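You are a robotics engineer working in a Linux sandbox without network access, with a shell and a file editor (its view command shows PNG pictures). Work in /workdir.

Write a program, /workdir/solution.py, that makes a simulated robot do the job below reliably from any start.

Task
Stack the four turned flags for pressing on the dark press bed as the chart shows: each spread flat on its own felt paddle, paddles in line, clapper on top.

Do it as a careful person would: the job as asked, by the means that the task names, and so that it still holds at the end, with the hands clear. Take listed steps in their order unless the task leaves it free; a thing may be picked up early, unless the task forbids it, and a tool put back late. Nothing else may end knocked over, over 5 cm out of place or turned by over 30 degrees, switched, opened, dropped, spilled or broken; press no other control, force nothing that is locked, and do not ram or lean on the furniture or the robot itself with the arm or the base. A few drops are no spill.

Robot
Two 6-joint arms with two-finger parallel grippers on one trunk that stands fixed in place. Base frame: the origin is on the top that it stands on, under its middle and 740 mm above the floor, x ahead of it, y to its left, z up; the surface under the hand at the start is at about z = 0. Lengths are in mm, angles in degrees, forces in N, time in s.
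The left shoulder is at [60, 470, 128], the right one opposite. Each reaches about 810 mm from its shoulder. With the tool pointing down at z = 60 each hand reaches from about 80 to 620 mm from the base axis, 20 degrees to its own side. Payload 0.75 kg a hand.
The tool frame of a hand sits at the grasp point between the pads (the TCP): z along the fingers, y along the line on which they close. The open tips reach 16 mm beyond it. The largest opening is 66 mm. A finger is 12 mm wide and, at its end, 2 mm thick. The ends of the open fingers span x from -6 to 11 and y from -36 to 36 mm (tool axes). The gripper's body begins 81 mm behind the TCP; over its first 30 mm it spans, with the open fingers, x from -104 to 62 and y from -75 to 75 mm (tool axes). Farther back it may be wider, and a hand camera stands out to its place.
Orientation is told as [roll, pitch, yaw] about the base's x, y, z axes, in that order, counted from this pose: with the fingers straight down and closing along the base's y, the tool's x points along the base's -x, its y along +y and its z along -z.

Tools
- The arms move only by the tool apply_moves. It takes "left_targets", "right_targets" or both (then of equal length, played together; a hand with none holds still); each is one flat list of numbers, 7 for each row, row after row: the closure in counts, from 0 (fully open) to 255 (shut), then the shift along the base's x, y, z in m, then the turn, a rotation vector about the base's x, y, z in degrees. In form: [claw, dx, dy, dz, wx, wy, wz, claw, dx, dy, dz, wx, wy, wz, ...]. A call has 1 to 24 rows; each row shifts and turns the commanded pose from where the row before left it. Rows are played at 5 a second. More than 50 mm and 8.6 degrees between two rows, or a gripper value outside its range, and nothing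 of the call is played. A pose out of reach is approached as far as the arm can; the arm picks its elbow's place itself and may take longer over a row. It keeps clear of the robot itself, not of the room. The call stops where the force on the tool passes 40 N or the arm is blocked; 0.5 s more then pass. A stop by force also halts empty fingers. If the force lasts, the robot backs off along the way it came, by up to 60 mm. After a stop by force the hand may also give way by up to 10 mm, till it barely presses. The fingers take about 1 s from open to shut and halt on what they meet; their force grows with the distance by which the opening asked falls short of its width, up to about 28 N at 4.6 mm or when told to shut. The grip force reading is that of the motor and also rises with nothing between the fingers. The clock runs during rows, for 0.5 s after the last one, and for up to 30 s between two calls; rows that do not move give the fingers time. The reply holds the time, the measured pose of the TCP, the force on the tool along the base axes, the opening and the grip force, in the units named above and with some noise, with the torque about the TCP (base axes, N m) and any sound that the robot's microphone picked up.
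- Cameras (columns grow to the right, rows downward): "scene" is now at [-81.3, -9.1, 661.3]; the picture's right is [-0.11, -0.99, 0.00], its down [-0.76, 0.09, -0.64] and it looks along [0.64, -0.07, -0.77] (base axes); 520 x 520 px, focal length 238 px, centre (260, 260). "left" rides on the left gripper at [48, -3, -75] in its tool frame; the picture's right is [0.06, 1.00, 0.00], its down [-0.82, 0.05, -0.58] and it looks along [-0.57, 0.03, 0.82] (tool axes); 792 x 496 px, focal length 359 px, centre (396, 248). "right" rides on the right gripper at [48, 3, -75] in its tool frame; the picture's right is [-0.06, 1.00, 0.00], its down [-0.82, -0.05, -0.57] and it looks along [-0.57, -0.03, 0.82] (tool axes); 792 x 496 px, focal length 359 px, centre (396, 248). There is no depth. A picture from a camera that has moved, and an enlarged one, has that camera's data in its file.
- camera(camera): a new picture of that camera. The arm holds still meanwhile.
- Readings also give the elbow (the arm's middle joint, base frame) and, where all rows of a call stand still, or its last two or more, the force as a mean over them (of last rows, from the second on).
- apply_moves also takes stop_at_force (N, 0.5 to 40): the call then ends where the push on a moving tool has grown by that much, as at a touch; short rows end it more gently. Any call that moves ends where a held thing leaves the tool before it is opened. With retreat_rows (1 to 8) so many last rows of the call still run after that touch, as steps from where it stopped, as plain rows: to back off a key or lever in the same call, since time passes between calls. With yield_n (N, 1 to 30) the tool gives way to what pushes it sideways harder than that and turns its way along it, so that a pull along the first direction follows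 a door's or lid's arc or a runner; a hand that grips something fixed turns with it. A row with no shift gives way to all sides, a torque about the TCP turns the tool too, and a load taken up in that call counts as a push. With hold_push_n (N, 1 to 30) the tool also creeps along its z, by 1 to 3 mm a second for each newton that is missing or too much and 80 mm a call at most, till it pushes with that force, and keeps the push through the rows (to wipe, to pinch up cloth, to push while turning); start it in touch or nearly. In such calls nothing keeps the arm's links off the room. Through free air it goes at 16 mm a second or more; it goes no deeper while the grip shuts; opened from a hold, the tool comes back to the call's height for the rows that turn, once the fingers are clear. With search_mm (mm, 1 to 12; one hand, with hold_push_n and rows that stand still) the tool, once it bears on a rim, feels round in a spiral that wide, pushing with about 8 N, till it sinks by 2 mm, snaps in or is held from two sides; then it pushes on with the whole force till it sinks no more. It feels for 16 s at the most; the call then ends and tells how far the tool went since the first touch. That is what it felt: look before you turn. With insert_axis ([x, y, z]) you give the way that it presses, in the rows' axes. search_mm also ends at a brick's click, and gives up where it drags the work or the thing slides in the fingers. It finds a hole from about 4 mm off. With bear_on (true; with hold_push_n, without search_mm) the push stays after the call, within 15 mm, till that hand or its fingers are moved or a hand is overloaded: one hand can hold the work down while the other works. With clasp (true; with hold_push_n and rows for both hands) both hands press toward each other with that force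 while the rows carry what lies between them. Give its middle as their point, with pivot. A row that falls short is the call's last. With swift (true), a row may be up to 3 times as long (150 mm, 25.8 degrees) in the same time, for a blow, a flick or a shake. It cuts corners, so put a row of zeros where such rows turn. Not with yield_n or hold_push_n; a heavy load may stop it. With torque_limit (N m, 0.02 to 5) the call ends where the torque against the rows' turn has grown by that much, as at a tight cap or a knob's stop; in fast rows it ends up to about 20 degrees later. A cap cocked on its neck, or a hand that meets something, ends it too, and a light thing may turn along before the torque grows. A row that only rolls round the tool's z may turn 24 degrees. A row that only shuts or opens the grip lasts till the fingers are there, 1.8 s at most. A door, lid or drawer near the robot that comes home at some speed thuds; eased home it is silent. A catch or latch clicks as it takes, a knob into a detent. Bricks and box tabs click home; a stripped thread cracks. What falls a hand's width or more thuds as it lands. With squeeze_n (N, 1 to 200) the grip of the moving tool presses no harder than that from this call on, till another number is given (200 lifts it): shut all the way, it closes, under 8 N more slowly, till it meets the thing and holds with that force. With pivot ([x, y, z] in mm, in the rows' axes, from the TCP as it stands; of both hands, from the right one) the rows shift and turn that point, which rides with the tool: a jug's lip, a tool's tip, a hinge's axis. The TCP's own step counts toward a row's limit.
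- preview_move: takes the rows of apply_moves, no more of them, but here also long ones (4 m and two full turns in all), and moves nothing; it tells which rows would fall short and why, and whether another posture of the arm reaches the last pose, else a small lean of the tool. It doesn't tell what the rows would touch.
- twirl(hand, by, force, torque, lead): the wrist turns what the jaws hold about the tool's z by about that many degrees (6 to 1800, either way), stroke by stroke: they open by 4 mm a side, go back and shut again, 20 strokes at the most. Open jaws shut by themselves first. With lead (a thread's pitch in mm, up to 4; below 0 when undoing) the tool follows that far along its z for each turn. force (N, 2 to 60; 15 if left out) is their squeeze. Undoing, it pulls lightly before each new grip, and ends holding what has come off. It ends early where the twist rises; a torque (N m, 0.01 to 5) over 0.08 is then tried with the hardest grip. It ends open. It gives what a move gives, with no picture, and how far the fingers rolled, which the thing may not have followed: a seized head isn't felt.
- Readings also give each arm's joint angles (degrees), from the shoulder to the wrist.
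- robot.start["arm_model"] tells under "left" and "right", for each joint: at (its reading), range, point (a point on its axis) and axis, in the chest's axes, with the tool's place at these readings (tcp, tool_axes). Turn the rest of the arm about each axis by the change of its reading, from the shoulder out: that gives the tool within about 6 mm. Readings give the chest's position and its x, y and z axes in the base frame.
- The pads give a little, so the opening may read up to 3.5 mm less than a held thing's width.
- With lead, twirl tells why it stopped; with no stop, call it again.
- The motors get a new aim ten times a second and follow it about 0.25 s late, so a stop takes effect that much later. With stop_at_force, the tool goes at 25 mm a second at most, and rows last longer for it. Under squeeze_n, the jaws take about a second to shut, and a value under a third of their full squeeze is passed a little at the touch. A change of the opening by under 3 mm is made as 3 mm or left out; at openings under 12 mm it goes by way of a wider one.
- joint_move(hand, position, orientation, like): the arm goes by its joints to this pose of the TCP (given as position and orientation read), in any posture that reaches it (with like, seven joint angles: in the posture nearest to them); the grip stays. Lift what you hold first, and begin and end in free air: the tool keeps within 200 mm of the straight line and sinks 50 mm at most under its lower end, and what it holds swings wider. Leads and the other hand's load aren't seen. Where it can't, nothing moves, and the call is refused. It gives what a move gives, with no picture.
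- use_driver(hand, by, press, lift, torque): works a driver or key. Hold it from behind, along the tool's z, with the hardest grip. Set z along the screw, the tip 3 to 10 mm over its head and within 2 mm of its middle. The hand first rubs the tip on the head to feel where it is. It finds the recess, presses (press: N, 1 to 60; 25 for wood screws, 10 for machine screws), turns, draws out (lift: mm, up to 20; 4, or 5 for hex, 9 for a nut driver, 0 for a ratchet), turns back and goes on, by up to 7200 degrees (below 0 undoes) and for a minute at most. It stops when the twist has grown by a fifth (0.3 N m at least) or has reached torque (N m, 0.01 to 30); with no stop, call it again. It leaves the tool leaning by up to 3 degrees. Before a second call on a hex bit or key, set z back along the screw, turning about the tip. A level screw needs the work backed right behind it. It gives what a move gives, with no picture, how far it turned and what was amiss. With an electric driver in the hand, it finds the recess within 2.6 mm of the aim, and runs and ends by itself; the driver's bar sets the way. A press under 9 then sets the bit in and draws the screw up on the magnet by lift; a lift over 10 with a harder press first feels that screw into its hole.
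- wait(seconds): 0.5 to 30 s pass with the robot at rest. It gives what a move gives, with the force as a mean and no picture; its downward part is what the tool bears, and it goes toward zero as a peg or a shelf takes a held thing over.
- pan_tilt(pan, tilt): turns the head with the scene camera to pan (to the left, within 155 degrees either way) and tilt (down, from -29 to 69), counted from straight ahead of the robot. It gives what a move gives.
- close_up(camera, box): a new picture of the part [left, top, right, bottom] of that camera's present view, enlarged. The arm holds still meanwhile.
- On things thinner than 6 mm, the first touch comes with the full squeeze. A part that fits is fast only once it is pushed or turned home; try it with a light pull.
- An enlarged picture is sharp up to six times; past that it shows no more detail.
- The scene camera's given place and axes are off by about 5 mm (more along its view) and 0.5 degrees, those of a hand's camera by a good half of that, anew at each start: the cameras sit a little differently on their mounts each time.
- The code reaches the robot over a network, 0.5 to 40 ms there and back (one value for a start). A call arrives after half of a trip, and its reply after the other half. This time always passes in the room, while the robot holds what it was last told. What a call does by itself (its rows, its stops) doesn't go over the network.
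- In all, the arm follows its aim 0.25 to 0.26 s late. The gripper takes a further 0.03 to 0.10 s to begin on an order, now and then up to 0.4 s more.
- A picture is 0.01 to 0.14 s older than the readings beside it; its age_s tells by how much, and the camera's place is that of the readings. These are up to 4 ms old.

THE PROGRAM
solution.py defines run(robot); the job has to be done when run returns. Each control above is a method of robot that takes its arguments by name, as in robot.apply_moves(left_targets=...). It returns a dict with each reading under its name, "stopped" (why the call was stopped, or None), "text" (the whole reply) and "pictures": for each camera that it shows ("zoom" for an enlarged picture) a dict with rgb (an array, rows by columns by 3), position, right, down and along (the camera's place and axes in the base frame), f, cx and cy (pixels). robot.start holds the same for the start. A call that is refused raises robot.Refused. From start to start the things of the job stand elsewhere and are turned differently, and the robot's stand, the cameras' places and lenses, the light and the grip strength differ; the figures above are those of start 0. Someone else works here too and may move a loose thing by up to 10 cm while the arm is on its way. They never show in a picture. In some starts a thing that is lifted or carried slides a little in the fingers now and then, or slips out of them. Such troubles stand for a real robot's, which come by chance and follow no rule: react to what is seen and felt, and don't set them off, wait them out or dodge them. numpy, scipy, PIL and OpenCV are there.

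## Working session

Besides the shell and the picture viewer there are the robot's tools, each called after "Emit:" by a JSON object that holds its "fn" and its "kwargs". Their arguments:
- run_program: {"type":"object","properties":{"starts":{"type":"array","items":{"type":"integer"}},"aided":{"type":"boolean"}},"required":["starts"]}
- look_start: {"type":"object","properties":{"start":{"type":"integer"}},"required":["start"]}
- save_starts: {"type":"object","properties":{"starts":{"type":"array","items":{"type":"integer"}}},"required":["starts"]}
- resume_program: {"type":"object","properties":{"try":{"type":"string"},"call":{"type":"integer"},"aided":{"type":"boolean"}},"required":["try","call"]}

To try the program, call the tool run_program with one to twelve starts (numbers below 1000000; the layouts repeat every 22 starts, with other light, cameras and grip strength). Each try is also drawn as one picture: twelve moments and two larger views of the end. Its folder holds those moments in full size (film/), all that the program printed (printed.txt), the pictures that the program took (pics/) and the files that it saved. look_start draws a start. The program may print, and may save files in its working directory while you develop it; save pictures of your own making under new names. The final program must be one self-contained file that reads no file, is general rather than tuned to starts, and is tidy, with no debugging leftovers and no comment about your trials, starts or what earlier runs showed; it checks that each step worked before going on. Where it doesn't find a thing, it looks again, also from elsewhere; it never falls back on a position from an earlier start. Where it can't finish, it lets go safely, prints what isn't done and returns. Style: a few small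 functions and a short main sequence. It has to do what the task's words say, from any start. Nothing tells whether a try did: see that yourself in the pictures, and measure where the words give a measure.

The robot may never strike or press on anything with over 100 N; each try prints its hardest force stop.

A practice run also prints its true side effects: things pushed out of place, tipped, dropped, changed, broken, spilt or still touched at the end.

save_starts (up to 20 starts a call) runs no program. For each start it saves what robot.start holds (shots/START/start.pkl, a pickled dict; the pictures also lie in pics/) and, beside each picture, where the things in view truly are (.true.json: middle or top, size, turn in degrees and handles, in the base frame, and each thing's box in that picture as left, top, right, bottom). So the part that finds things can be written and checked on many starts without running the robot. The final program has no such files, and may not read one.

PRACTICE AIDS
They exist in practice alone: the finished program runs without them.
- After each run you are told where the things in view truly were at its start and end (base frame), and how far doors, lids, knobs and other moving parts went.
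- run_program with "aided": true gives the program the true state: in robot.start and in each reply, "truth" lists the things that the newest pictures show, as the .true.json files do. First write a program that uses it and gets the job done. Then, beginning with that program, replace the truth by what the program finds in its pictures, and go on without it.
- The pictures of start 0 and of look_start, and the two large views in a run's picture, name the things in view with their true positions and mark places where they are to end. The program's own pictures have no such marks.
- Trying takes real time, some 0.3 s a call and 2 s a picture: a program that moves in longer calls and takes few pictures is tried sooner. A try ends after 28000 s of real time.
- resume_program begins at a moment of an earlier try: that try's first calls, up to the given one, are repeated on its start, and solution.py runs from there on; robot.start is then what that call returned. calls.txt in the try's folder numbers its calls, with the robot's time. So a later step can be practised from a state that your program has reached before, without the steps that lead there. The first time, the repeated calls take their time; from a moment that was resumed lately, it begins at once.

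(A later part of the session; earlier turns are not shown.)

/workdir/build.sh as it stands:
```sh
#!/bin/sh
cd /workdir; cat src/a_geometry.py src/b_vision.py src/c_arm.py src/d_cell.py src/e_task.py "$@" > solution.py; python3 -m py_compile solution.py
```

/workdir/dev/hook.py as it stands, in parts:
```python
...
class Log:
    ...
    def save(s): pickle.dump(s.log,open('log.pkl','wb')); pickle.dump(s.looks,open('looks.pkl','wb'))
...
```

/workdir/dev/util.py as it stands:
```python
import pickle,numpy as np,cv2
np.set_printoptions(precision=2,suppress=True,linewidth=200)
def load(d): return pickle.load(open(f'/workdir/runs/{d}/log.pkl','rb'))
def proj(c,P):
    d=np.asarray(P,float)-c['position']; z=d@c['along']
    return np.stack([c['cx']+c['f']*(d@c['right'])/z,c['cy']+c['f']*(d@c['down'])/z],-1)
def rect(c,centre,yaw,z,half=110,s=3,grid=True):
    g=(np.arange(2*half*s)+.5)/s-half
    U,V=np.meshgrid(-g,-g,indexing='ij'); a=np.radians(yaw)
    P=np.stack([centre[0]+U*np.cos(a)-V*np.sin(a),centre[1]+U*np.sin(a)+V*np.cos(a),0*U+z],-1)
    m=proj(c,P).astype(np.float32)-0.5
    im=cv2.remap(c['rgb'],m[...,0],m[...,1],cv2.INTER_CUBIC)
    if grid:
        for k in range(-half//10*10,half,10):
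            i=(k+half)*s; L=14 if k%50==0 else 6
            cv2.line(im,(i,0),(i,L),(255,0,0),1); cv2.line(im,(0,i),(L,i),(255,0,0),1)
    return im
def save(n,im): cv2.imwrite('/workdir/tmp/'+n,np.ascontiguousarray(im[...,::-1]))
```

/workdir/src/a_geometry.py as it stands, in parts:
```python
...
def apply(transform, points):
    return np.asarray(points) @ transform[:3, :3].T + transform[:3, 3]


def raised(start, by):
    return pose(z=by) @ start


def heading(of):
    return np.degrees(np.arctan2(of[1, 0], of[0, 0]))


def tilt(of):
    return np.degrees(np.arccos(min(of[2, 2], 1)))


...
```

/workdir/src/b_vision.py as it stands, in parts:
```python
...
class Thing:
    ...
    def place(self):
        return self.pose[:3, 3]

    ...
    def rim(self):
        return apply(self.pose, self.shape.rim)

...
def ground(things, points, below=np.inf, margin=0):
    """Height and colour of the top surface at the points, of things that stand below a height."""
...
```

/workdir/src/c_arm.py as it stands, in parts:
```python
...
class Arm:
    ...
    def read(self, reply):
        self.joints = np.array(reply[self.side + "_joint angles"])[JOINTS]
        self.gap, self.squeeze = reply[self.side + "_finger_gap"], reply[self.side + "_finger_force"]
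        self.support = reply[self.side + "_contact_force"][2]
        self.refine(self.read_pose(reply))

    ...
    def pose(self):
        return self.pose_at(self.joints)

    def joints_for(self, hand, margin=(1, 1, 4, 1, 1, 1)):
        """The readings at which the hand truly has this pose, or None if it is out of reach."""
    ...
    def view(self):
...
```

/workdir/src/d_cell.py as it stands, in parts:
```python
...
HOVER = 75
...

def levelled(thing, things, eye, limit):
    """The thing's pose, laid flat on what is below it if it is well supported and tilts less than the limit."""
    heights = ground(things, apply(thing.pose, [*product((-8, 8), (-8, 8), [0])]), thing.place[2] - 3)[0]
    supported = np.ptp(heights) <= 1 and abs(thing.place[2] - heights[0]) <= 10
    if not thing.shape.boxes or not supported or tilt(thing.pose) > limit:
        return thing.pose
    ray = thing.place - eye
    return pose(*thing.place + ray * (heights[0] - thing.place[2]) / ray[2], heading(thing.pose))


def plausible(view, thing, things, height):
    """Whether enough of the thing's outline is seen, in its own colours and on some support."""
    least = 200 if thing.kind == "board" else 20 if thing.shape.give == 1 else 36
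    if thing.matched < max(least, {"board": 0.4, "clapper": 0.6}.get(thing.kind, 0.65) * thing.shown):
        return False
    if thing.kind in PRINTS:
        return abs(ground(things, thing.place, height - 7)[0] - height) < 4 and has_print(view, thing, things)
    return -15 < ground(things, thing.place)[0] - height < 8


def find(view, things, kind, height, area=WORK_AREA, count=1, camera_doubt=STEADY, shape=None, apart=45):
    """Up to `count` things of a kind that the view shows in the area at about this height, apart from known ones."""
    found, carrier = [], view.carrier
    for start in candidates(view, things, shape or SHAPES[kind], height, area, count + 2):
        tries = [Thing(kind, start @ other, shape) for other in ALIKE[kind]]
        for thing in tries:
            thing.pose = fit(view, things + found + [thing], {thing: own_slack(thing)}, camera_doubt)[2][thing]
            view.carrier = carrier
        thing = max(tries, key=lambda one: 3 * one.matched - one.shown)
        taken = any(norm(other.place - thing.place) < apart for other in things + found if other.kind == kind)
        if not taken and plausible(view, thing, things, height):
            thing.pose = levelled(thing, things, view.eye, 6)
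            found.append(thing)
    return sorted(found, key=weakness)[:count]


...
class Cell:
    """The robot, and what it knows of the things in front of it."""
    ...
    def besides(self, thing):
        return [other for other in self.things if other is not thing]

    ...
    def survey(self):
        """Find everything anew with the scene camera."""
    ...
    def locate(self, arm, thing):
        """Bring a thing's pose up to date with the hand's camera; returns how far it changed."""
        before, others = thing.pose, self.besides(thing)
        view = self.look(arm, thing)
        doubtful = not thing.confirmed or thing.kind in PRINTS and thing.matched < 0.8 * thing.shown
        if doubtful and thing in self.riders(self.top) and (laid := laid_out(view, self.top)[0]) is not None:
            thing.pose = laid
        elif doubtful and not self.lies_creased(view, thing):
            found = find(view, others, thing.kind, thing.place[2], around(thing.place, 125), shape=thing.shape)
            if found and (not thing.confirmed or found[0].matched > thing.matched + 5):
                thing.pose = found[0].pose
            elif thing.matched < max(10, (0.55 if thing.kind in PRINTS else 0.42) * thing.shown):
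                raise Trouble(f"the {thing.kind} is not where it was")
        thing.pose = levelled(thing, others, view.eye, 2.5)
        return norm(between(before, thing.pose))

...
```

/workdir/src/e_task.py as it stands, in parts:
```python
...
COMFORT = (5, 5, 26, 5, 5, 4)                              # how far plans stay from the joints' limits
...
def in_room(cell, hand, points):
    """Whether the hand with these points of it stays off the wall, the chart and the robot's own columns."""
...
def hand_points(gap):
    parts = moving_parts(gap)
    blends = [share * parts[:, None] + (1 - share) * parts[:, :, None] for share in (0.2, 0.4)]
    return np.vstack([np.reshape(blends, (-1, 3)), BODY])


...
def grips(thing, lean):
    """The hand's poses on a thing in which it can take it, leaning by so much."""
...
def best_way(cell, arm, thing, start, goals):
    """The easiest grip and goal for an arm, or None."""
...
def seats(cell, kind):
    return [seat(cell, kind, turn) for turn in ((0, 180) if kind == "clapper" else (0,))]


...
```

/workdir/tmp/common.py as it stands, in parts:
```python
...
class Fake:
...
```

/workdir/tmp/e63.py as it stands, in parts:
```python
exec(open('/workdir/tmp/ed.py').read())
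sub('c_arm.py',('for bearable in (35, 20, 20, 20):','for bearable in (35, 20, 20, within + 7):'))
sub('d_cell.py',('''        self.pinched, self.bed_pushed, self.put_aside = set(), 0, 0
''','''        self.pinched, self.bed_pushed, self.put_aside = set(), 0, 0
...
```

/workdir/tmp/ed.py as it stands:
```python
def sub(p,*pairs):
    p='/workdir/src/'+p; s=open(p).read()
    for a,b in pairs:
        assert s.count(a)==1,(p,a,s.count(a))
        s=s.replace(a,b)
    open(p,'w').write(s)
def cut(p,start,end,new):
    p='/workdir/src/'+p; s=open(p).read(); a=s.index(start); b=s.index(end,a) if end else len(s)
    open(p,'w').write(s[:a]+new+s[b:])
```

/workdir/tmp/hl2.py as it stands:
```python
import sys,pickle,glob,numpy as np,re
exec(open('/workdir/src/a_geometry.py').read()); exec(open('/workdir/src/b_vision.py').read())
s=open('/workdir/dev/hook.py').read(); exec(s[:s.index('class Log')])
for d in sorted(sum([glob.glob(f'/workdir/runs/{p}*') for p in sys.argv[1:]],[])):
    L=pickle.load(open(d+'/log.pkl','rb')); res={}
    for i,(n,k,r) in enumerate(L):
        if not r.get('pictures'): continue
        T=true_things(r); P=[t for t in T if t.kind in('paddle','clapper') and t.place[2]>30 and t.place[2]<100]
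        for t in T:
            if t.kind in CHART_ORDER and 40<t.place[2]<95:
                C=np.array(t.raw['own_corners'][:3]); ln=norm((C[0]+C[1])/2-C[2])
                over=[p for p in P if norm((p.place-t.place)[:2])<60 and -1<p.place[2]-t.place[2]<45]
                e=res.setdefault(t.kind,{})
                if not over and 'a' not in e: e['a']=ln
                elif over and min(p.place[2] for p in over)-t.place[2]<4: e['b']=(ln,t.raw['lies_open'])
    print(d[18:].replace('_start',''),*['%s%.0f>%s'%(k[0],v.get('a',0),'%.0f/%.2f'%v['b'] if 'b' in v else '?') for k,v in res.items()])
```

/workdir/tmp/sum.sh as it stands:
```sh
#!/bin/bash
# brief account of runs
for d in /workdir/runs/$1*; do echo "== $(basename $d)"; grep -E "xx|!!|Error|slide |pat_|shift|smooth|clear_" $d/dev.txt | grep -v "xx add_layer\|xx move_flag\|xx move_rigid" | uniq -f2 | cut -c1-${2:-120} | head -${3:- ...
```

```bash
cd /workdir; tmp/sum.sh 059 150 14; python3 tmp/hl2.py 059
```

```text
== 059_start10010
23 t45 shift_bed 42 (315 -283 12|12 t0.0)
92 t142 slide right holly (261 -396 -0|-2 t0.0) grip (23 -24 16|60 t0.0) to (250 -437 -0|-2 t0.0)
207 t278 smooth star
92 91 82 81 94 91 
327 t410 DONE clapper 9
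333 t414 END p[ 0  0 14 -1] p[-2 -1 27 -1] p[-3 -1 40 -1] c[ -7   1  54 179] deer? holly? star? forest?
== 059_start10232
186 t238   xx move the left arm fell short of [174. 369.  51.]
197 t261   xx move the left arm fell short of [171. 369.  51.]
203 t271 slide left paddle (239 379 12|9 t0.0) grip (30 0 27|0 t0.0) to (279 379 12|9 t0.0)
226 t302   xx move the left arm fell short of [168. 367.  31.]
232 t307 slide left paddle (246 379 12|8 t0.0) grip (0 0 27|0 t0.0) to (257 340 12|8 t0.0)
92 93 87 91 
358 t450 DONE clapper 9
365 t458 END p[-3  2 13  0] p[-3  3 26  0] p[-5  5 39  0] c[  -1    7   53 -179] deer? holly? star? forest?
== 059_start10898
64 t89   xx take_hold the fingers didn't get hold of the paddle
274 t391 !! stopped in row 14 (right hand): the held thing left the tool; the commanded pose is now the measured one None
274 t391   xx follow the right arm was stopped: stopped in row 14 (right hand): the held thing left the tool; the commanded pose is now the measured o
274 t391   xx move the right arm was stopped: stopped in row 14 (right hand): the held thing left the tool; the commanded pose is now the measured one
90 93 93 
229 t296 DONE star 6
297 t399 END p[-95 166  12 130] p[-259  111   24 -100] p[-259  111   37 -100] p[-258  111   50 -100] deer? holly? star[[50, -34, 14], [51, 36, 21], [-40, -2, 14]] 1.0 forest[[5, -347, -35], [13, -272, -35], [-89, -299, -36]] 1.0
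== 059_start12001
91 88 91 91 
321 t392 DONE clapper 9
327 t396 END p[ 1  0 13 -1] p[ 0  1 26  0] p[-1  0 39 -1] c[ 3 -1 53  0] deer? holly? star? forest?
== 059_start12112
62 t90 !! stopped in row 6 (right hand): the held thing left the tool; the commanded pose is now the measured one None
62 t90   xx follow the right arm was stopped: stopped in row 6 (right hand): the held thing left the tool; the commanded pose is now the measured one
62 t90   xx move the right arm was stopped: stopped in row 6 (right hand): the held thing left the tool; the commanded pose is now the measured one
246 t317 pat_down
88 94 91 89 
347 t440 DONE clapper 9
353 t443 END p[-2 -2 13  0] p[-2 -2 26  0] p[-3 -1 39  0] c[-3  0 53  1] deer? holly? star? forest?
== 059_start12223
21 t44 shift_bed 42 (360 -274 12|1 t0.0)
198 t280 smooth star
222 t310   xx locate the star is not where it was
334 t453 smooth forest
95 83 77 77 77 85 87 50 48 0 0 88 82 94 
409 t536 DONE clapper 9
415 t540 END p[ 0 -1 13  0] p[ 0 -2 26  0] p[ 0 -1 39  1] c[   1   -2   53 -179] deer? holly? star? forest?
== 059_start12334
91 93 92 90 
321 t413 DONE clapper 9
327 t417 END p[ 1 -1 13 -1] p[-1  1 26  0] p[-3  0 39  0] c[ -3   0  53 180] deer? holly? star? forest?
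== 059_start12445
20 t55 shift_bed 42 (307 -239 12|19 t0.0)
64 t122 smooth deer
201 t279 smooth star
72 72 72 90 88 79 79 79 95 89 
322 t413 DONE clapper 9
328 t417 END p[-2 -1 13  1] p[-1  0 26  1] p[-2  0 40  2] c[-5  4 53  2] deer? holly? star? forest?
== 059_start12556
20 t42 shift_bed 32 (367 -278 12|12 t0.0)
90 t142 slide right holly (259 -399 -0|-2 t0.0) grip (-35 4 16|0 t0.0) to (270 -439 -0|-2 t0.0)
181 t263 slide right star (397 -389 0|-110 t0.0) grip (21 26 16|0 t0.0) to (383 -440 0|-110 t0.0)
91 91 85 90 
317 t434 DONE clapper 9
324 t444 END p[-1 -2 13  0] p[-2 -2 26  0] p[-5 -2 39  1] c[  -8   -3   53 -179] deer? holly? star? forest?
== 059_start12667
64 t95 !! stopped in row 1 (left hand): the force on the tool passed its limit at 49 N (the readings are from after the stop); the commanded pose is n
123 t164 pat_down
176 t223 smooth holly
348 t421 smooth forest
86 81 81 81 89 93 79 79 76 94 
393 t463 DONE clapper 9
399 t467 END p[ 1  4 13  2] p[ 1  4 26  1] p[ 1  4 39  2] c[ 0  5 53  2] deer? holly? star? forest?
start10010 d93>100/1.00 h91>98/1.00 s84>99/1.00 f94>99/1.00
start10232 d96>99/1.00 h94>99/1.00 s89>96/1.00 f92>97/1.00
start10898 d91>97/1.00 h94>99/1.00 s91>?
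start12001 d95>99/1.00 h87>97/1.00 s94>99/1.00 f93>99/1.00
start12112 d87>91/1.00 h95>99/1.00 s94>99/1.00 f92>99/1.00
start12223 d91>95/1.00 h84>99/1.00 s86>98/1.00 f84>99/1.00
start12334 d94>100/1.00 h93>98/1.00 s94>98/1.00 f93>99/1.00
start12445 d82>82/0.99 h85>95/1.00 s87>99/1.00 f93>99/1.00
start12556 d94>99/1.00 h92>98/1.00 s85>99/1.00 f93>98/1.00
start12667 d98>98/0.97 h84>99/1.00 s96>98/1.00 f82>98/1.00
```

```bash
cd /workdir && sed -n '/^229 /,$p' runs/059_start10898/dev.txt | grep -v "step\|  move " | cut -c1-260 | head -60; ls runs/059_start10898/film
```

```text
229 t296   look r [-2.2 -3.2  0.   0.2  0.1  0.1] 495/533 star 64/66 (346 -222 73|-7 t0.0) err[-8 4 -5|2] T 1.0
229 t296   RES star [[50, -34, 14], [51, 36, 21], [-40, -2, 14]] 1.0 64/66
229 t296   seated True [7.4 1.9 0.  0.  0.  3.1]
229 t296   length 93 (22 3 11|4 t0.0)
229 t296 DONE star 6
229 t296   xx add_layer no hand can get at the paddle
234 t324 survey stack 6 boa(335 69 0|-1 t0.0) bed(317 -220 12|-11 t0.0) pad(327 -220 36|-11 t0.0) dee(346 -223 47|-9 t0.0) pad(325 -220 49|-11 t0.0) hol(346 -227 60|-10 t0.0) pad(325 -221 62|-10 t0.0) sta(346 -222 73|-7 t0.0) pad(202 429 12|-103 t0.0) cla(440 
234 t324 move_rigid left paddle (202 429 12|-103 t0.0) grip (-82 0 19|0 t0.0) to (238 0 12|180 t0.0)
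236 t346   look l [-1.4  5.7  2.3  0.4 -0.2 -0.2] 264/292 paddle 158/180 (201 425 12|-103 t1.1) err[-11 1 -0|1] T0 
238 t347   look l [-0.8 -0.1 -0.5  0.1 -0.  -0.1] 211/239 paddle 149/170 (201 425 12|-103 t1.1) err[-12 1 0|1] T0 
241 t350   hold gap 29.1
243 t351   look l [-1.  -0.4  0.   0.1  0.   0. ] 206/234 paddle 25/25 (203 426 30|-103 t5.4) err[-11 1 -1|0] T6 
243 t351   grip change [-1.  -0.1  0.9 -0.  -5.5 -0.3] gap 29.2
245 t357   look l [-1.1 -0.5  1.2  0.   0.1  0.1] 193/221 paddle 25/25 (237 2 36|180 t0.7) err[-16 6 2|-0] T1 
245 t357   grip change [-0.   0.  -0.  -0.  -0.1  0. ] gap 29.2
247 t358   look l [-0.7  0.6  0.4  0.1  0.1 -0. ] 189/217 paddle 25/25 (237 1 27|180 t0.5) err[-17 6 4|-0] T1 
247 t358   grip change [-0.  0.  0.  0. -0.  0.] gap 29.2
254 t364     press (320 -1 34|180 t5.5) gap 29.1 F [1.6, -1.6, 1.7]
258 t367   look l [ 2.6 -1.8 -3.  -0.4 -0.3  0.1] 228/256 paddle 171/174 (240 -3 12|180 t0.4) err[-14 2 -0|-0] T0 
263 t376 move_rigid right paddle (240 -3 12|180 t0.0) grip (-82 0 19|180 t0.0) to (325 -221 75|-10 t0.0)
266 t381   look r [ 2.7  1.5 -0.9 -0.8  0.9  0. ] 286/326 paddle 64/64 (246 -5 11|-180 t0.3) err[-8 0 -1|0] T0 
268 t382   look r [ 0.9 -0.1  0.2 -0.1  0.1 -0.1] 279/314 paddle 64/64 (248 -5 12|-180 t0.7) err[-6 0 -0|0] T0 
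271 t385   hold gap 29.2
273 t387   look r [ 0.1  0.9  0.5 -0.   0.  -0.1] 244/273 paddle 30/30 (250 -4 99|-180 t0.7) err[-5 1 2|1] T1 
273 t387   grip change [ 0.3 -0.5 -0.1 -0.   0.6 -0. ] gap 29.2
274 t391 !! stopped in row 14 (right hand): the held thing left the tool; the commanded pose is now the measured one None
274 t391   xx follow the right arm was stopped: stopped in row 14 (right hand): the held thing left the tool; the commanded pose is now the measured one
274 t391   xx move the right arm was stopped: stopped in row 14 (right hand): the held thing left the tool; the commanded pose is now the measured one
274 t391   xx move_rigid the right arm was stopped: stopped in row 14 (right hand): the held thing left the tool; the commanded pose is now the measured one
274 t391   xx add_layer the right arm was stopped: stopped in row 14 (right hand): the held thing left the tool; the commanded pose is now the measured one
281 t399 survey stack 6 boa(335 69 0|-1 t0.0) bed(317 -219 12|-11 t0.0) pad(327 -220 36|-11 t0.0) dee(346 -223 47|-9 t0.0) pad(325 -220 49|-11 t0.0) hol(346 -227 60|-10 t0.0) pad(325 -221 62|-10 t0.0) sta(346 -222 73|-7 t0.0) pad(280 -57 15|-141 t10.9) cla(440
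281 t399   xx add_layer no hand can get at the paddle
284 t399 survey stack 6 boa(335 69 0|-1 t0.0) bed(317 -219 12|-11 t0.0) pad(327 -220 36|-11 t0.0) dee(346 -223 47|-9 t0.0) pad(325 -220 49|-11 t0.0) hol(346 -227 60|-10 t0.0) pad(325 -221 62|-10 t0.0) sta(346 -222 73|-7 t0.0) pad(280 -57 15|-141 t10.9) cla(440
284 t399   xx add_layer no hand can get at the paddle
287 t399 survey stack 6 boa(335 69 0|-1 t0.0) bed(317 -219 12|-11 t0.0) pad(327 -220 36|-11 t0.0) dee(346 -223 47|-9 t0.0) pad(325 -220 49|-11 t0.0) hol(346 -227 60|-10 t0.0) pad(325 -221 62|-10 t0.0) sta(346 -222 73|-7 t0.0) pad(280 -57 15|-141 t10.9) cla(440
287 t399   xx add_layer no hand can get at the paddle
290 t399 survey stack 6 boa(335 69 0|-1 t0.0) bed(317 -219 12|-11 t0.0) pad(327 -220 36|-11 t0.0) dee(346 -223 47|-9 t0.0) pad(325 -220 49|-11 t0.0) hol(346 -227 60|-10 t0.0) pad(325 -221 62|-10 t0.0) sta(346 -222 73|-7 t0.0) pad(280 -57 15|-141 t10.8) cla(440
290 t399   xx add_layer no hand can get at the paddle
293 t399 survey stack 6 boa(335 69 0|-1 t0.0) bed(317 -219 12|-11 t0.0) pad(327 -220 36|-11 t0.0) dee(346 -223 47|-9 t0.0) pad(325 -220 49|-11 t0.0) hol(346 -227 60|-10 t0.0) pad(325 -221 62|-10 t0.0) sta(346 -222 73|-7 t0.0) pad(280 -57 15|-141 t10.9) cla(440
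293 t399   xx add_layer no hand can get at the paddle
296 t399 survey stack 6 boa(335 69 0|-1 t0.0) bed(317 -219 12|-11 t0.0) pad(327 -220 36|-11 t0.0) dee(346 -223 47|-9 t0.0) pad(325 -220 49|-11 t0.0) hol(346 -227 60|-10 t0.0) pad(325 -221 62|-10 t0.0) sta(346 -222 73|-7 t0.0) pad(280 -57 15|-141 t10.9) cla(440
297 t399 END p[-95 166  12 130] p[-259  111   24 -100] p[-259  111   37 -100] p[-258  111   50 -100] deer? holly? star[[50, -34, 14], [51, 36, 21], [-40, -2, 14]] 1.0 forest[[5, -347, -35], [13, -272, -35], [-89, -299, -36]] 1.0
00_0s.png
01_35s.png
02_62s.png
03_81s.png
04_115s.png
05_146s.png
06_185s.png
07_233s.png
08_290s.png
09_365s.png
10_489s.png
11_552s.png
```

View /workdir/runs/059_start10898/film.png

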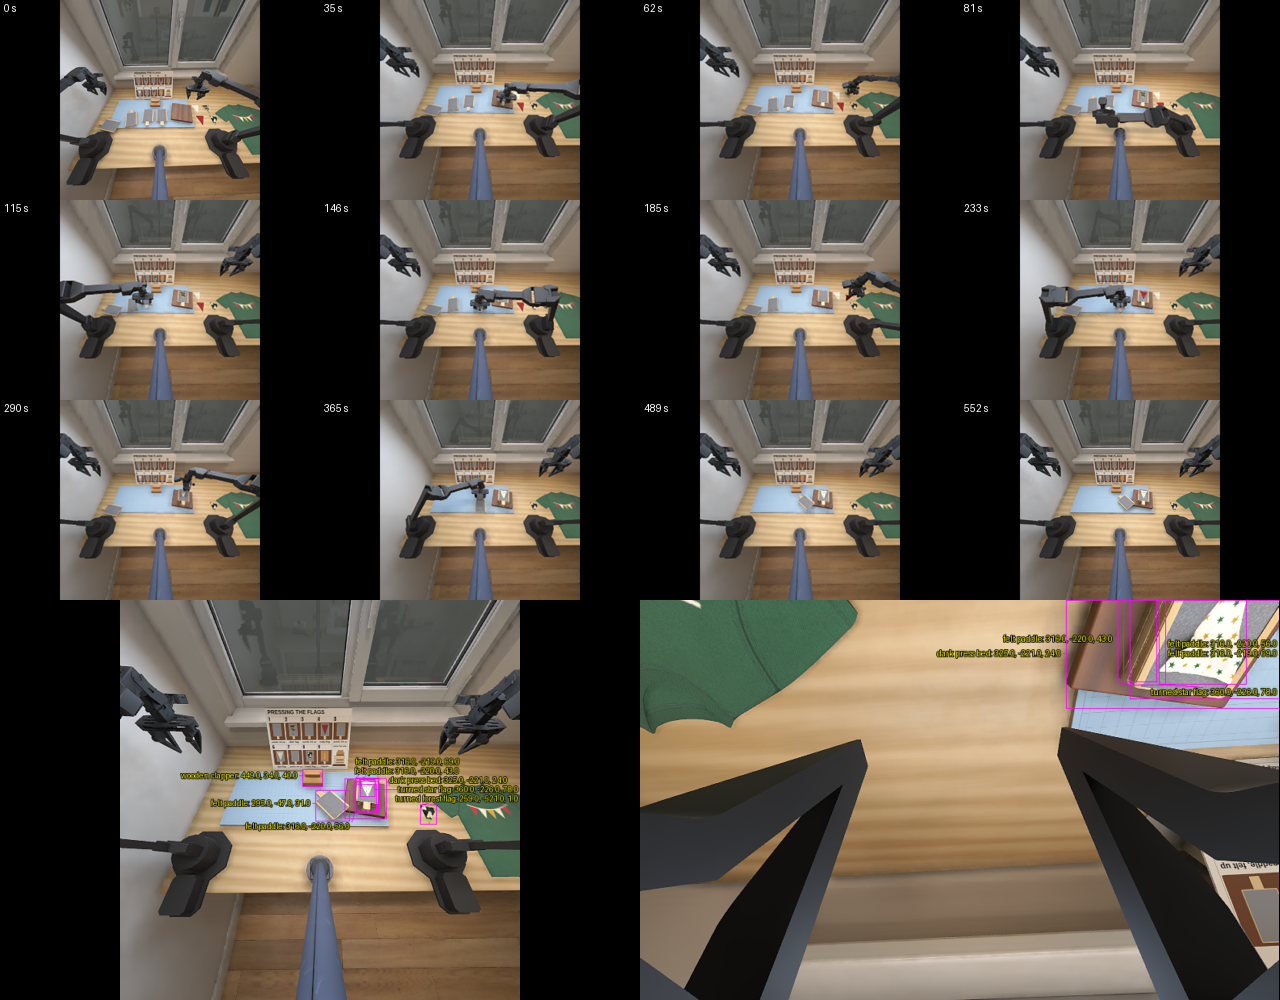

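```bash
cd /workdir && cat > tmp/p3.py <<'E'
exec(open('/workdir/tmp/common.py').read())
import pickle,time
r='059_start10898'; L=load(r); K=pickle.load(open(f'/workdir/runs/{r}/looks.pkl','rb'))
c=Cell(Fake(L)); k=K[-1]; T=[Thing(a,b) for a,b,_,_ in k['things']]
c.board,c.bed,c.stack,c.loose=T[0],T[1],T[2:8],T[8:]
print([(t.kind,t.place.round()) for t in c.loose])
t=[x for x in c.loose if x.kind=='paddle'][0]
Z=[r['pictures']['zoom'] for n,k,r in L if n=='close_up'][-3:]
pic=[r for n,k,r in L if n=='camera' and 'scene' in r['pictures']][0]['pictures']['scene']
rgb=np.hstack([z['rgb'] for z in Z]); save('/workdir/tmp/a.png',Z[1]['rgb']) if 0 else cv2.imwrite('/workdir/tmp/a.png',Z[1]['rgb'][...,::-1])
for n,k,r in L[-1:]:
    for x in r['truth']:
        if 'paddle' in x['name']: print({a:b for a,b in x.items() if a not in('box',)})
E
python3 tmp/p3.py; sed -n 1,75p src/a_geometry.py; grep -n "def ground" -A22 src/b_vision.py; grep -n "SHAPES = " -B25 -A12 src/b_vision.py
```

```text
[('paddle', array([250.,  -4.,  99.])), ('clapper', array([441.,  37.,  12.])), ('forest', array([ 248., -516.,   -0.]))]
{'name': 'felt paddle', 'centre': [316.0, -220.0, 43.0], 'size': [100.0, 171.0, 13.0], 'yaw': -101.0, 'tilt': 0, 'foot_top_z': [36.0, 49.0]}
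{'name': 'felt paddle', 'centre': [316.0, -220.0, 56.0], 'size': [100.0, 171.0, 13.0], 'yaw': -101.0, 'tilt': 0, 'foot_top_z': [49.0, 62.0]}
{'name': 'felt paddle', 'centre': [316.0, -219.0, 69.0], 'size': [100.0, 171.0, 13.0], 'yaw': -101.0, 'tilt': 0, 'foot_top_z': [62.0, 76.0]}
{'name': 'felt paddle', 'centre': [295.0, -47.0, 31.0], 'size': [100.0, 171.0, 13.0], 'yaw': 129.0, 'tilt': 10, 'foot_top_z': [8.0, 54.0]}
"""Stack four flags for pressing as the chart shows: paddle, flag, ..., clapper.

Lengths are in mm and angles in degrees. A pose is a 4 x 4 matrix in the base frame.
A hand's pose has z pointing back along the fingers and y along their closing line.
"""
from itertools import product

import cv2
import numpy as np
from numpy.linalg import inv, norm
from scipy.linalg import block_diag

CHART_ORDER = ("deer", "holly", "star", "forest")


class Trouble(Exception):
    """A step did not work out; look again before going on."""


# ---------------------------------------------------------------- geometry

def rotation(vector):
    return cv2.Rodrigues(np.radians(np.asarray(vector, float)))[0]


def frame(position, axes):
    result = np.eye(4)
    result[:3, :3], result[:3, 3] = axes, position
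    return result


def pose(x=0, y=0, z=0, yaw=0, pitch=0, roll=0):
    return frame((x, y, z), rotation((0, 0, yaw)) @ rotation((0, pitch, 0)) @ rotation((roll, 0, 0)))


def nudged(start, twist):
    """The pose shifted by twist[:3] and turned about its own origin by twist[3:]."""
    return frame(start[:3, 3] + twist[:3], rotation(twist[3:]) @ start[:3, :3])


def between(start, end):
    """The twist that takes one pose to another."""
    turn = cv2.Rodrigues(end[:3, :3] @ start[:3, :3].T)[0].ravel()
    return np.r_[end[:3, 3] - start[:3, 3], np.degrees(turn)]


def spread(*twist):
    """The doubt (a covariance) about a pose that may be wrong by about this twist."""
    return np.diag(np.square(twist))


def apply(transform, points):
    return np.asarray(points) @ transform[:3, :3].T + transform[:3, 3]


def raised(start, by):
    return pose(z=by) @ start


def heading(of):
    return np.degrees(np.arctan2(of[1, 0], of[0, 0]))


def tilt(of):
    return np.degrees(np.arccos(min(of[2, 2], 1)))


def wrapped(angle, period=360):
    return (angle + period / 2) % period - period / 2


103:def ground(things, points, below=np.inf, margin=0):
104-    """Height and colour of the top surface at the points, of things that stand below a height."""
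105-    height = np.zeros(np.shape(points)[:-1])
106-    colour = np.zeros(np.shape(points))
107-    for thing in things:
108-        if thing.place[2] < below:
109-            for box, distance in zip(thing.shape.boxes, thing.distance(points)):
110-                over = (distance < margin) & (thing.place[2] + box[3] > height)
111-                height = np.where(over, thing.place[2] + box[3], height)
112-                colour = np.where(over[..., None], COLOURS[box[4]], colour)
113-    return height, colour
114-
115-
116-# ---------------------------------------------------------------- pictures
117-
118-class View:
119-    """A picture, taken by a camera that is mounted on some carrier."""
120-
121-    def __init__(self, picture, carrier, mount):
122-        self.carrier, self.mount = carrier, mount
123-        self.focus, self.centre = picture["f"], np.array([picture["cx"], picture["cy"]]) - 0.5
124-        logs = np.log(cv2.GaussianBlur(picture["rgb"].astype(np.float32), (0, 0), 1) + 12)
125-        red, green, blue = np.moveaxis(logs, -1, 0)
22-        for start, end, *_ in edges:
23-            along = np.subtract(end, start)
24-            points = np.linspace(start, end, int(norm(along) / 4) + 1)
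25-            self.lines.append((np.c_[points, np.zeros(len(points))],
26-                               np.array([along[1], -along[0], 0]) / norm(along)))
27-        self.rim = np.vstack([points for points, _ in self.lines])
28-
29-
30-def sides(back, front, half, trim, which, *looks):
31-    """Edges of a rectangle, short of its corners: front, left, back, right."""
32-    ends = {"f": ((front, trim - half), (front, half - trim)), "l": ((front - trim, half), (back + trim, half)),
33-            "b": ((back, half - trim), (back, trim - half)), "r": ((back + trim, -half), (front - trim, -half))}
34-    return [(*ends[side], *looks) for side in which]
35-
36-
37-def flag_shape(colour, crease=0):
38-    """A pennant, shortened by what the crease of a pinch takes up."""
39-    side = np.array([[-62, 1.8], [-5, 23.4], [25, 34.8], [30, 36.7]]) + np.outer((1, 1, -1, -1), (crease / 2, 0))
40-    side, base = side if crease else side[[0, 3]], 33.3 - crease / 2
41-    ends = [((base, -34), (base, 34)), *zip(side[1:], side), *zip(side * (1, -1), side[1:] * (1, -1))]
42-    return Shape([(*pair, 1, 1, colour, None) for pair in ends], [], range(0, 360, 5), 1 + crease / 4)
43-
44-
45-FELT_EDGES = (sides(-66, 66, 42.2, 5, "lr", 13, 10.7, "felt", "wood")
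46-              + sides(-66, 66, 42.2, 5, "bf", 10.7, 9, "felt", "wood"))
47:SHAPES = {
48-    "board": Shape(sides(-160, 160, 380, 5, "flbr", 12, 12, "board", None),
49-                   [(-160, 160, 380, 12, "board")], range(-12, 13)),
50-    "bed": Shape(sides(-93.5, 93.5, 93.5, 8, "flbr", 3.5, 22.5, "bed", None),
51-                 [(-95, 95, 95, 24, "bed")], range(-45, 45, 3)),
52-    "felt": Shape(FELT_EDGES[:3], [], []),
53-    "paddle": Shape(FELT_EDGES + sides(-67.5, 67.5, 49.7, 8, "lr", 0.5, 13, "wood", None)
54-                    + sides(-103.5, -67.5, 15, 5, "lbr", 0, 10, "wood", None),
55-                    [(-67.5, 67.5, 50, 13, "felt"), (-103.5, -67.5, 15, 10, "wood")], range(0, 360, 5)),
56-    "clapper": Shape(sides(-51, 51, 46, 8, "flbr", 2, 27, "clapper", None),
57-                     [(-52, 52, 47, 30, "clapper"), (-42, 42, 13, 56, "clapper")], range(0, 180, 5)),
58-    **{name: flag_shape(name) for name in CHART_ORDER}}
59-CREASED = {name: flag_shape(name, 11) for name in CHART_ORDER}    # flags that have been pinched
```

View /workdir/tmp/a.png

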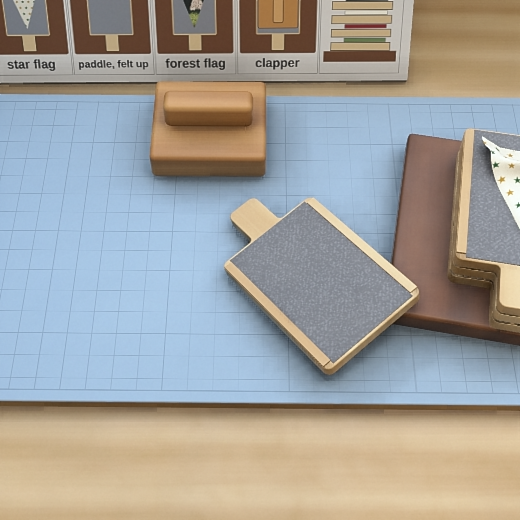

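```bash
cd /workdir && cat > tmp/p3.py <<'E'
exec(open('/workdir/tmp/common.py').read())
import pickle,time
r='059_start10898'; L=load(r); K=pickle.load(open(f'/workdir/runs/{r}/looks.pkl','rb'))
c=Cell(Fake(L)); 
c.survey()
k=K[-1]; T=[Thing(a,b) for a,b,_,_ in k['things']]
c.board,c.bed,c.stack,c.loose=T[0],T[1],T[2:8],[]
c.pinched={'deer','holly','star'}
c.robot.z=[r for n,k,r in L if n=='close_up'][-3:]
c.survey()
print([(t.kind,t.place.round(),round(tilt(t.pose),1),t.matched,t.shown) for t in c.loose])
t=[x for x in c.loose if x.kind=='paddle'][0]
P=apply(t.pose,t.shape.rim); print('lowest gap',(P[:,2]-ground(c.besides(t),P)[0]).min())
arm=c.right
def why(grip,gap=54):
    h=t.pose@grip; J=[arm.joints_for(x,COMFORT) for x in (h,h@pose(z=HOVER),raised(h,30))]; J0=arm.joints_for(h)
    P=apply(h,hand_points(gap))
    return [j is not None for j in J],None if J0 is None else J0.round().tolist(),'clear',(P[:,2]-ground(c.besides(t),P,margin=4)[0]).min().round(),in_room(c,h,hand_points(gap))
for lean in (0,12,24,35):
    for g in grips(t,lean): print(lean,round(heading(g)),round(g[2,0],1),*why(g))
w=best_way(c,arm,t,t.pose,seats(c,'paddle')); print(w and w[0].round(2))
E
python3 tmp/p3.py
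```

```text
[('paddle', array([280., -57.,  15.]), np.float64(10.8), np.int64(144), np.int64(161)), ('clapper', array([440.,  38.,  12.]), np.float64(0.0), np.int64(80), np.int64(84)), ('forest', array([ 247., -516.,   -0.]), np.float64(0.1), np.int64(62), np.int64(68))]
lowest gap -11.152177964686182
0 0 0.0 [True, False, True] [61.0, 54.0, 43.0, -7.0, 92.0, -158.0] clear -7.0 True
0 180 0.0 [True, False, True] [61.0, 54.0, 43.0, -7.0, 92.0, 22.0] clear -7.0 True
12 0 -0.2 [True, True, True] [63.0, 43.0, 63.0, -12.0, 72.0, -154.0] clear -6.0 True
12 0 0.2 [False, False, False] None clear -7.0 True
12 180 -0.2 [False, False, False] None clear -7.0 True
12 180 0.2 [True, True, True] [63.0, 43.0, 63.0, -12.0, 72.0, 26.0] clear -6.0 True
24 0 -0.4 [True, True, True] [65.0, 36.0, 78.0, -20.0, 54.0, -147.0] clear -7.0 True
24 0 0.4 [False, False, False] None clear -21.0 True
24 180 -0.4 [False, False, False] None clear -7.0 True
24 180 0.4 [True, True, True] [65.0, 36.0, 78.0, -20.0, 54.0, 33.0] clear -7.0 True
35 0 -0.6 [True, True, True] [66.0, 32.0, 90.0, -33.0, 40.0, -134.0] clear -7.0 True
35 0 0.6 [False, False, False] None clear -40.0 True
35 180 -0.6 [False, False, False] None clear -23.0 True
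35 180 0.6 [True, True, True] [66.0, 31.0, 90.0, -33.0, 40.0, 46.0] clear -7.0 True
None
```

```bash
cd /workdir && cat > tmp/e64.py <<'E'
exec(open('/workdir/tmp/ed.py').read())
cut('d_cell.py','def levelled(','def plausible(','''def settled(thing, things, eye, limit):
    """The thing's pose, moved along the line of sight onto what bears it; flat if it tilts less than the limit."""
    below, ray = thing.place[2] - 3, (thing.place - eye) / (thing.place - eye)[2]
    heights = ground(things, apply(thing.pose, [*product((-8, 8), (-8, 8), [0])]), below)[0]
    if thing.shape.boxes and tilt(thing.pose) > limit:
        sunk = np.percentile(ground(things, thing.rim, below)[0] - thing.rim[:, 2], 95)
        return pose(*ray * max(sunk - 1, 0)) @ thing.pose
    if thing.shape.boxes and np.ptp(heights) <= 1 and abs(thing.place[2] - heights[0]) <= 10:
        return pose(*thing.place + ray * (heights[0] - thing.place[2]), heading(thing.pose))
    return thing.pose


''')
sub('d_cell.py',('levelled(thing, things, view.eye, 6)','settled(thing, things, view.eye, 6)'),('levelled(thing, others, view.eye, 2.5)','settled(thing, others, view.eye, 2.5)'))
E
cat tmp/ed.py; python3 tmp/e64.py; grep -n "def settled" -A16 src/d_cell.py; python3 tmp/p3.py
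```

```text
def sub(p,*pairs):
    p='/workdir/src/'+p; s=open(p).read()
    for a,b in pairs:
        assert s.count(a)==1,(p,a,s.count(a))
        s=s.replace(a,b)
    open(p,'w').write(s)
def cut(p,start,end,new):
    p='/workdir/src/'+p; s=open(p).read(); a=s.index(start); b=s.index(end,a) if end else len(s)
    open(p,'w').write(s[:a]+new+s[b:])
55:def settled(thing, things, eye, limit):
56-    """The thing's pose, moved along the line of sight onto what bears it; flat if it tilts less than the limit."""
57-    below, ray = thing.place[2] - 3, (thing.place - eye) / (thing.place - eye)[2]
58-    heights = ground(things, apply(thing.pose, [*product((-8, 8), (-8, 8), [0])]), below)[0]
59-    if thing.shape.boxes and tilt(thing.pose) > limit:
60-        sunk = np.percentile(ground(things, thing.rim, below)[0] - thing.rim[:, 2], 95)
61-        return pose(*ray * max(sunk - 1, 0)) @ thing.pose
62-    if thing.shape.boxes and np.ptp(heights) <= 1 and abs(thing.place[2] - heights[0]) <= 10:
63-        return pose(*thing.place + ray * (heights[0] - thing.place[2]), heading(thing.pose))
64-    return thing.pose
65-
66-
67-def plausible(view, thing, things, height):
68-    """Whether enough of the thing's outline is seen, in its own colours and on some support."""
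69-    least = 200 if thing.kind == "board" else 20 if thing.shape.give == 1 else 36
70-    if thing.matched < max(least, {"board": 0.4, "clapper": 0.6}.get(thing.kind, 0.65) * thing.shown):
71-        return False
[('paddle', array([275., -56.,  24.]), np.float64(10.8), np.int64(144), np.int64(161)), ('clapper', array([440.,  38.,  12.]), np.float64(0.0), np.int64(80), np.int64(84)), ('forest', array([ 247., -516.,   -0.]), np.float64(0.1), np.int64(62), np.int64(68))]
lowest gap -2.0398904761355325
0 0 0.0 [True, False, True] [62.0, 53.0, 43.0, -7.0, 93.0, -157.0] clear 2.0 True
0 180 0.0 [True, False, True] [62.0, 53.0, 43.0, -7.0, 93.0, 23.0] clear 2.0 True
12 0 -0.2 [True, True, True] [63.0, 42.0, 63.0, -12.0, 73.0, -154.0] clear 2.0 True
12 0 0.2 [False, False, False] None clear 1.0 True
12 180 -0.2 [False, False, False] None clear 1.0 True
12 180 0.2 [True, True, True] [63.0, 42.0, 63.0, -12.0, 73.0, 26.0] clear 2.0 True
24 0 -0.4 [True, True, True] [65.0, 35.0, 78.0, -20.0, 55.0, -146.0] clear 2.0 True
24 0 0.4 [False, False, False] None clear -13.0 True
24 180 -0.4 [False, False, False] None clear 1.0 True
24 180 0.4 [True, True, True] [65.0, 35.0, 78.0, -20.0, 55.0, 34.0] clear 1.0 True
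35 0 -0.6 [True, True, True] [67.0, 31.0, 90.0, -32.0, 41.0, -134.0] clear 1.0 True
35 0 0.6 [False, False, False] None clear -32.0 True
35 180 -0.6 [False, False, False] None clear -15.0 True
35 180 0.6 [True, True, True] [67.0, 30.0, 90.0, -32.0, 41.0, 46.0] clear 1.0 True
[[ -1.   -0.    0.2 -81.1]
 [  0.   -1.   -0.   -0. ]
 [  0.2   0.    1.   19.4]
 [  0.    0.    0.    1. ]]
```

```bash
cd /workdir && cat tmp/mkres.py | cut -c1-220; sed -n 272,286p runs/059_start10898/calls.txt | cut -c1-100
```

```text
# state of the cell at a call of an earlier try, for resume_program
exec(open('/workdir/tmp/common.py').read())
import pickle
r,call=sys.argv[1],int(sys.argv[2]); L=load(r); K=pickle.load(open(f'/workdir/runs/{r}/looks.pkl','rb')); c=Cell(Fake(L)); c.survey()
k=[k for k in K if k['call']<=call][-1]; n=0
for l in open(f'/workdir/runs/{r}/dev.txt'):
    w=l.split()
    if len(w)>4 and w[2] in('DONE','survey') and int(w[0])<=call: n=int(w[4])
S={k_:v for k_,v in L[0][2].items()}
pickle.dump(dict(start=S,things=k['things'],n=n,cam=c.scene_camera,tiles=c.tiles),open('/workdir/tmp/res.pkl','wb'))
print(r,call,n,[t[0] for t in k['things']])
open('/workdir/dev/e18.py','w').write('import base64,zlib\nSTATE=%r\n'%__import__('base64').b64encode(__import__('zlib').compress(open('/workdir/tmp/res.pkl','rb').read()))+'''
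S=pickle.loads(zlib.decompress(base64.b64decode(STATE))); _init=Cell.__init__
def init(c,robot):
    robot.start=S['start']; _init(c,robot); r=robot.wait(seconds=0.5)
    for a in (c.left,c.right): a.read(r); a.forget_aim(); a.opening=66 if a.gap>60 else a.gap
    T=[Thing(a,b,CREASED[a] if a in PRINTS and b[2,3]>30 else None) for a,b,_,_ in S['things']]
    c.board,c.bed,c.stack,c.loose=T[0],T[1],T[2:2+S['n']],T[2+S['n']:]
    if S['n'] and T[1+S['n']].kind!=LAYERS[S['n']-1]: print('ORDER?')
    c.pinched={t.kind for t in c.stack if t.kind in PRINTS}; c.scene_camera,c.tiles,c.bed_pushed=S['cam'],S['tiles'],42
Cell.__init__=init
''')
272 387.3 s apply_moves
273 387.3 s camera
274 391.3 s apply_moves
275 392.6 s apply_moves
276 393.9 s apply_moves
277 395.0 s apply_moves
278 398.8 s apply_moves
279 398.8 s close_up
280 398.8 s close_up
281 398.8 s close_up
282 428.9 s close_up
283 428.9 s close_up
284 428.9 s close_up
285 458.9 s close_up
286 458.9 s close_up
```

```bash
cd /workdir && python3 tmp/mkres.py 059_start10898 278 && ./build.sh dev/hook.py dev/e18.py
```

```text
059_start10898 278 6 ['board', 'bed', 'paddle', 'deer', 'paddle', 'holly', 'paddle', 'star', 'paddle', 'clapper', 'forest']
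```

Emit:
{"fn": "resume_program", "kwargs": {"try": "059_start10898", "call": 278, "aided": true}}

```text
start 10898: the program ran to its end; ended at 531 s after 115 calls; force stops 0; side effects: none; picture: runs/060_start10898/film.png
truly, at the start (base frame, mm): felt paddle middle [283.0, -28.0, 19.0], turned -91.0 degrees; felt paddle middle [285.0, 102.0, 19.0], turned -91.0 degrees; felt paddle middle [285.0, 256.0, 19.0], turned 100.0 degrees; felt paddle middle [217.0, 442.0, 19.0], turned 166.0 degrees; turned deer flag middle [394.0, -505.0, 1.0], its own corners [[420.0, -543.0, 1.0], [420.0, -467.0, 1.0], [320.0, -505.0, 1.0], [320.0, -505.0, 1.0]], 100% lying open; turned holly flag middle [267.0, -396.0, 1.0], its own corners [[291.0, -435.0, 1.0], [294.0, -360.0, 1.0], [193.0, -393.0, 0.0], [193.0, -393.0, 0.0]], 100% lying open; turned star flag middle [395.0, -394.0, 1.0], its own corners [[422.0, -432.0, 1.0], [420.0, -356.0, 1.0], [322.0, -394.0, 0.0], [322.0, -394.0, 0.0]], 100% lying open; turned forest flag middle [259.0, -521.0, 1.0], its own corners [[272.0, -565.0, 1.0], [295.0, -493.0, 1.0], [189.0, -500.0, 0.0], [189.0, -500.0, 0.0]], 100% lying open; wooden clapper middle [449.0, 34.0, 40.0], turned -1.0 degrees; dark press bed middle [325.0, -221.0, 24.0], turned -11.0 degrees; blue project board middle [345.0, 66.0, 6.0], turned -91.0 degrees
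truly, at the end (base frame, mm): felt paddle middle [316.0, -220.0, 43.0], turned -101.0 degrees; felt paddle middle [316.0, -220.0, 56.0], turned -101.0 degrees; felt paddle middle [323.0, -226.0, 69.0], turned -102.0 degrees; felt paddle middle [312.0, -218.0, 82.0], turned -102.0 degrees; turned star flag middle [375.0, -231.0, 75.0], its own corners [[395.0, -272.0, 75.0], [408.0, -199.0, 76.0], [304.0, -218.0, 75.0], [304.0, -218.0, 75.0]], 100% lying open; wooden clapper middle [328.0, -220.0, 117.0], turned 78.0 degrees; dark press bed middle [325.0, -221.0, 24.0], turned -11.0 degrees
The stack is complete.
```

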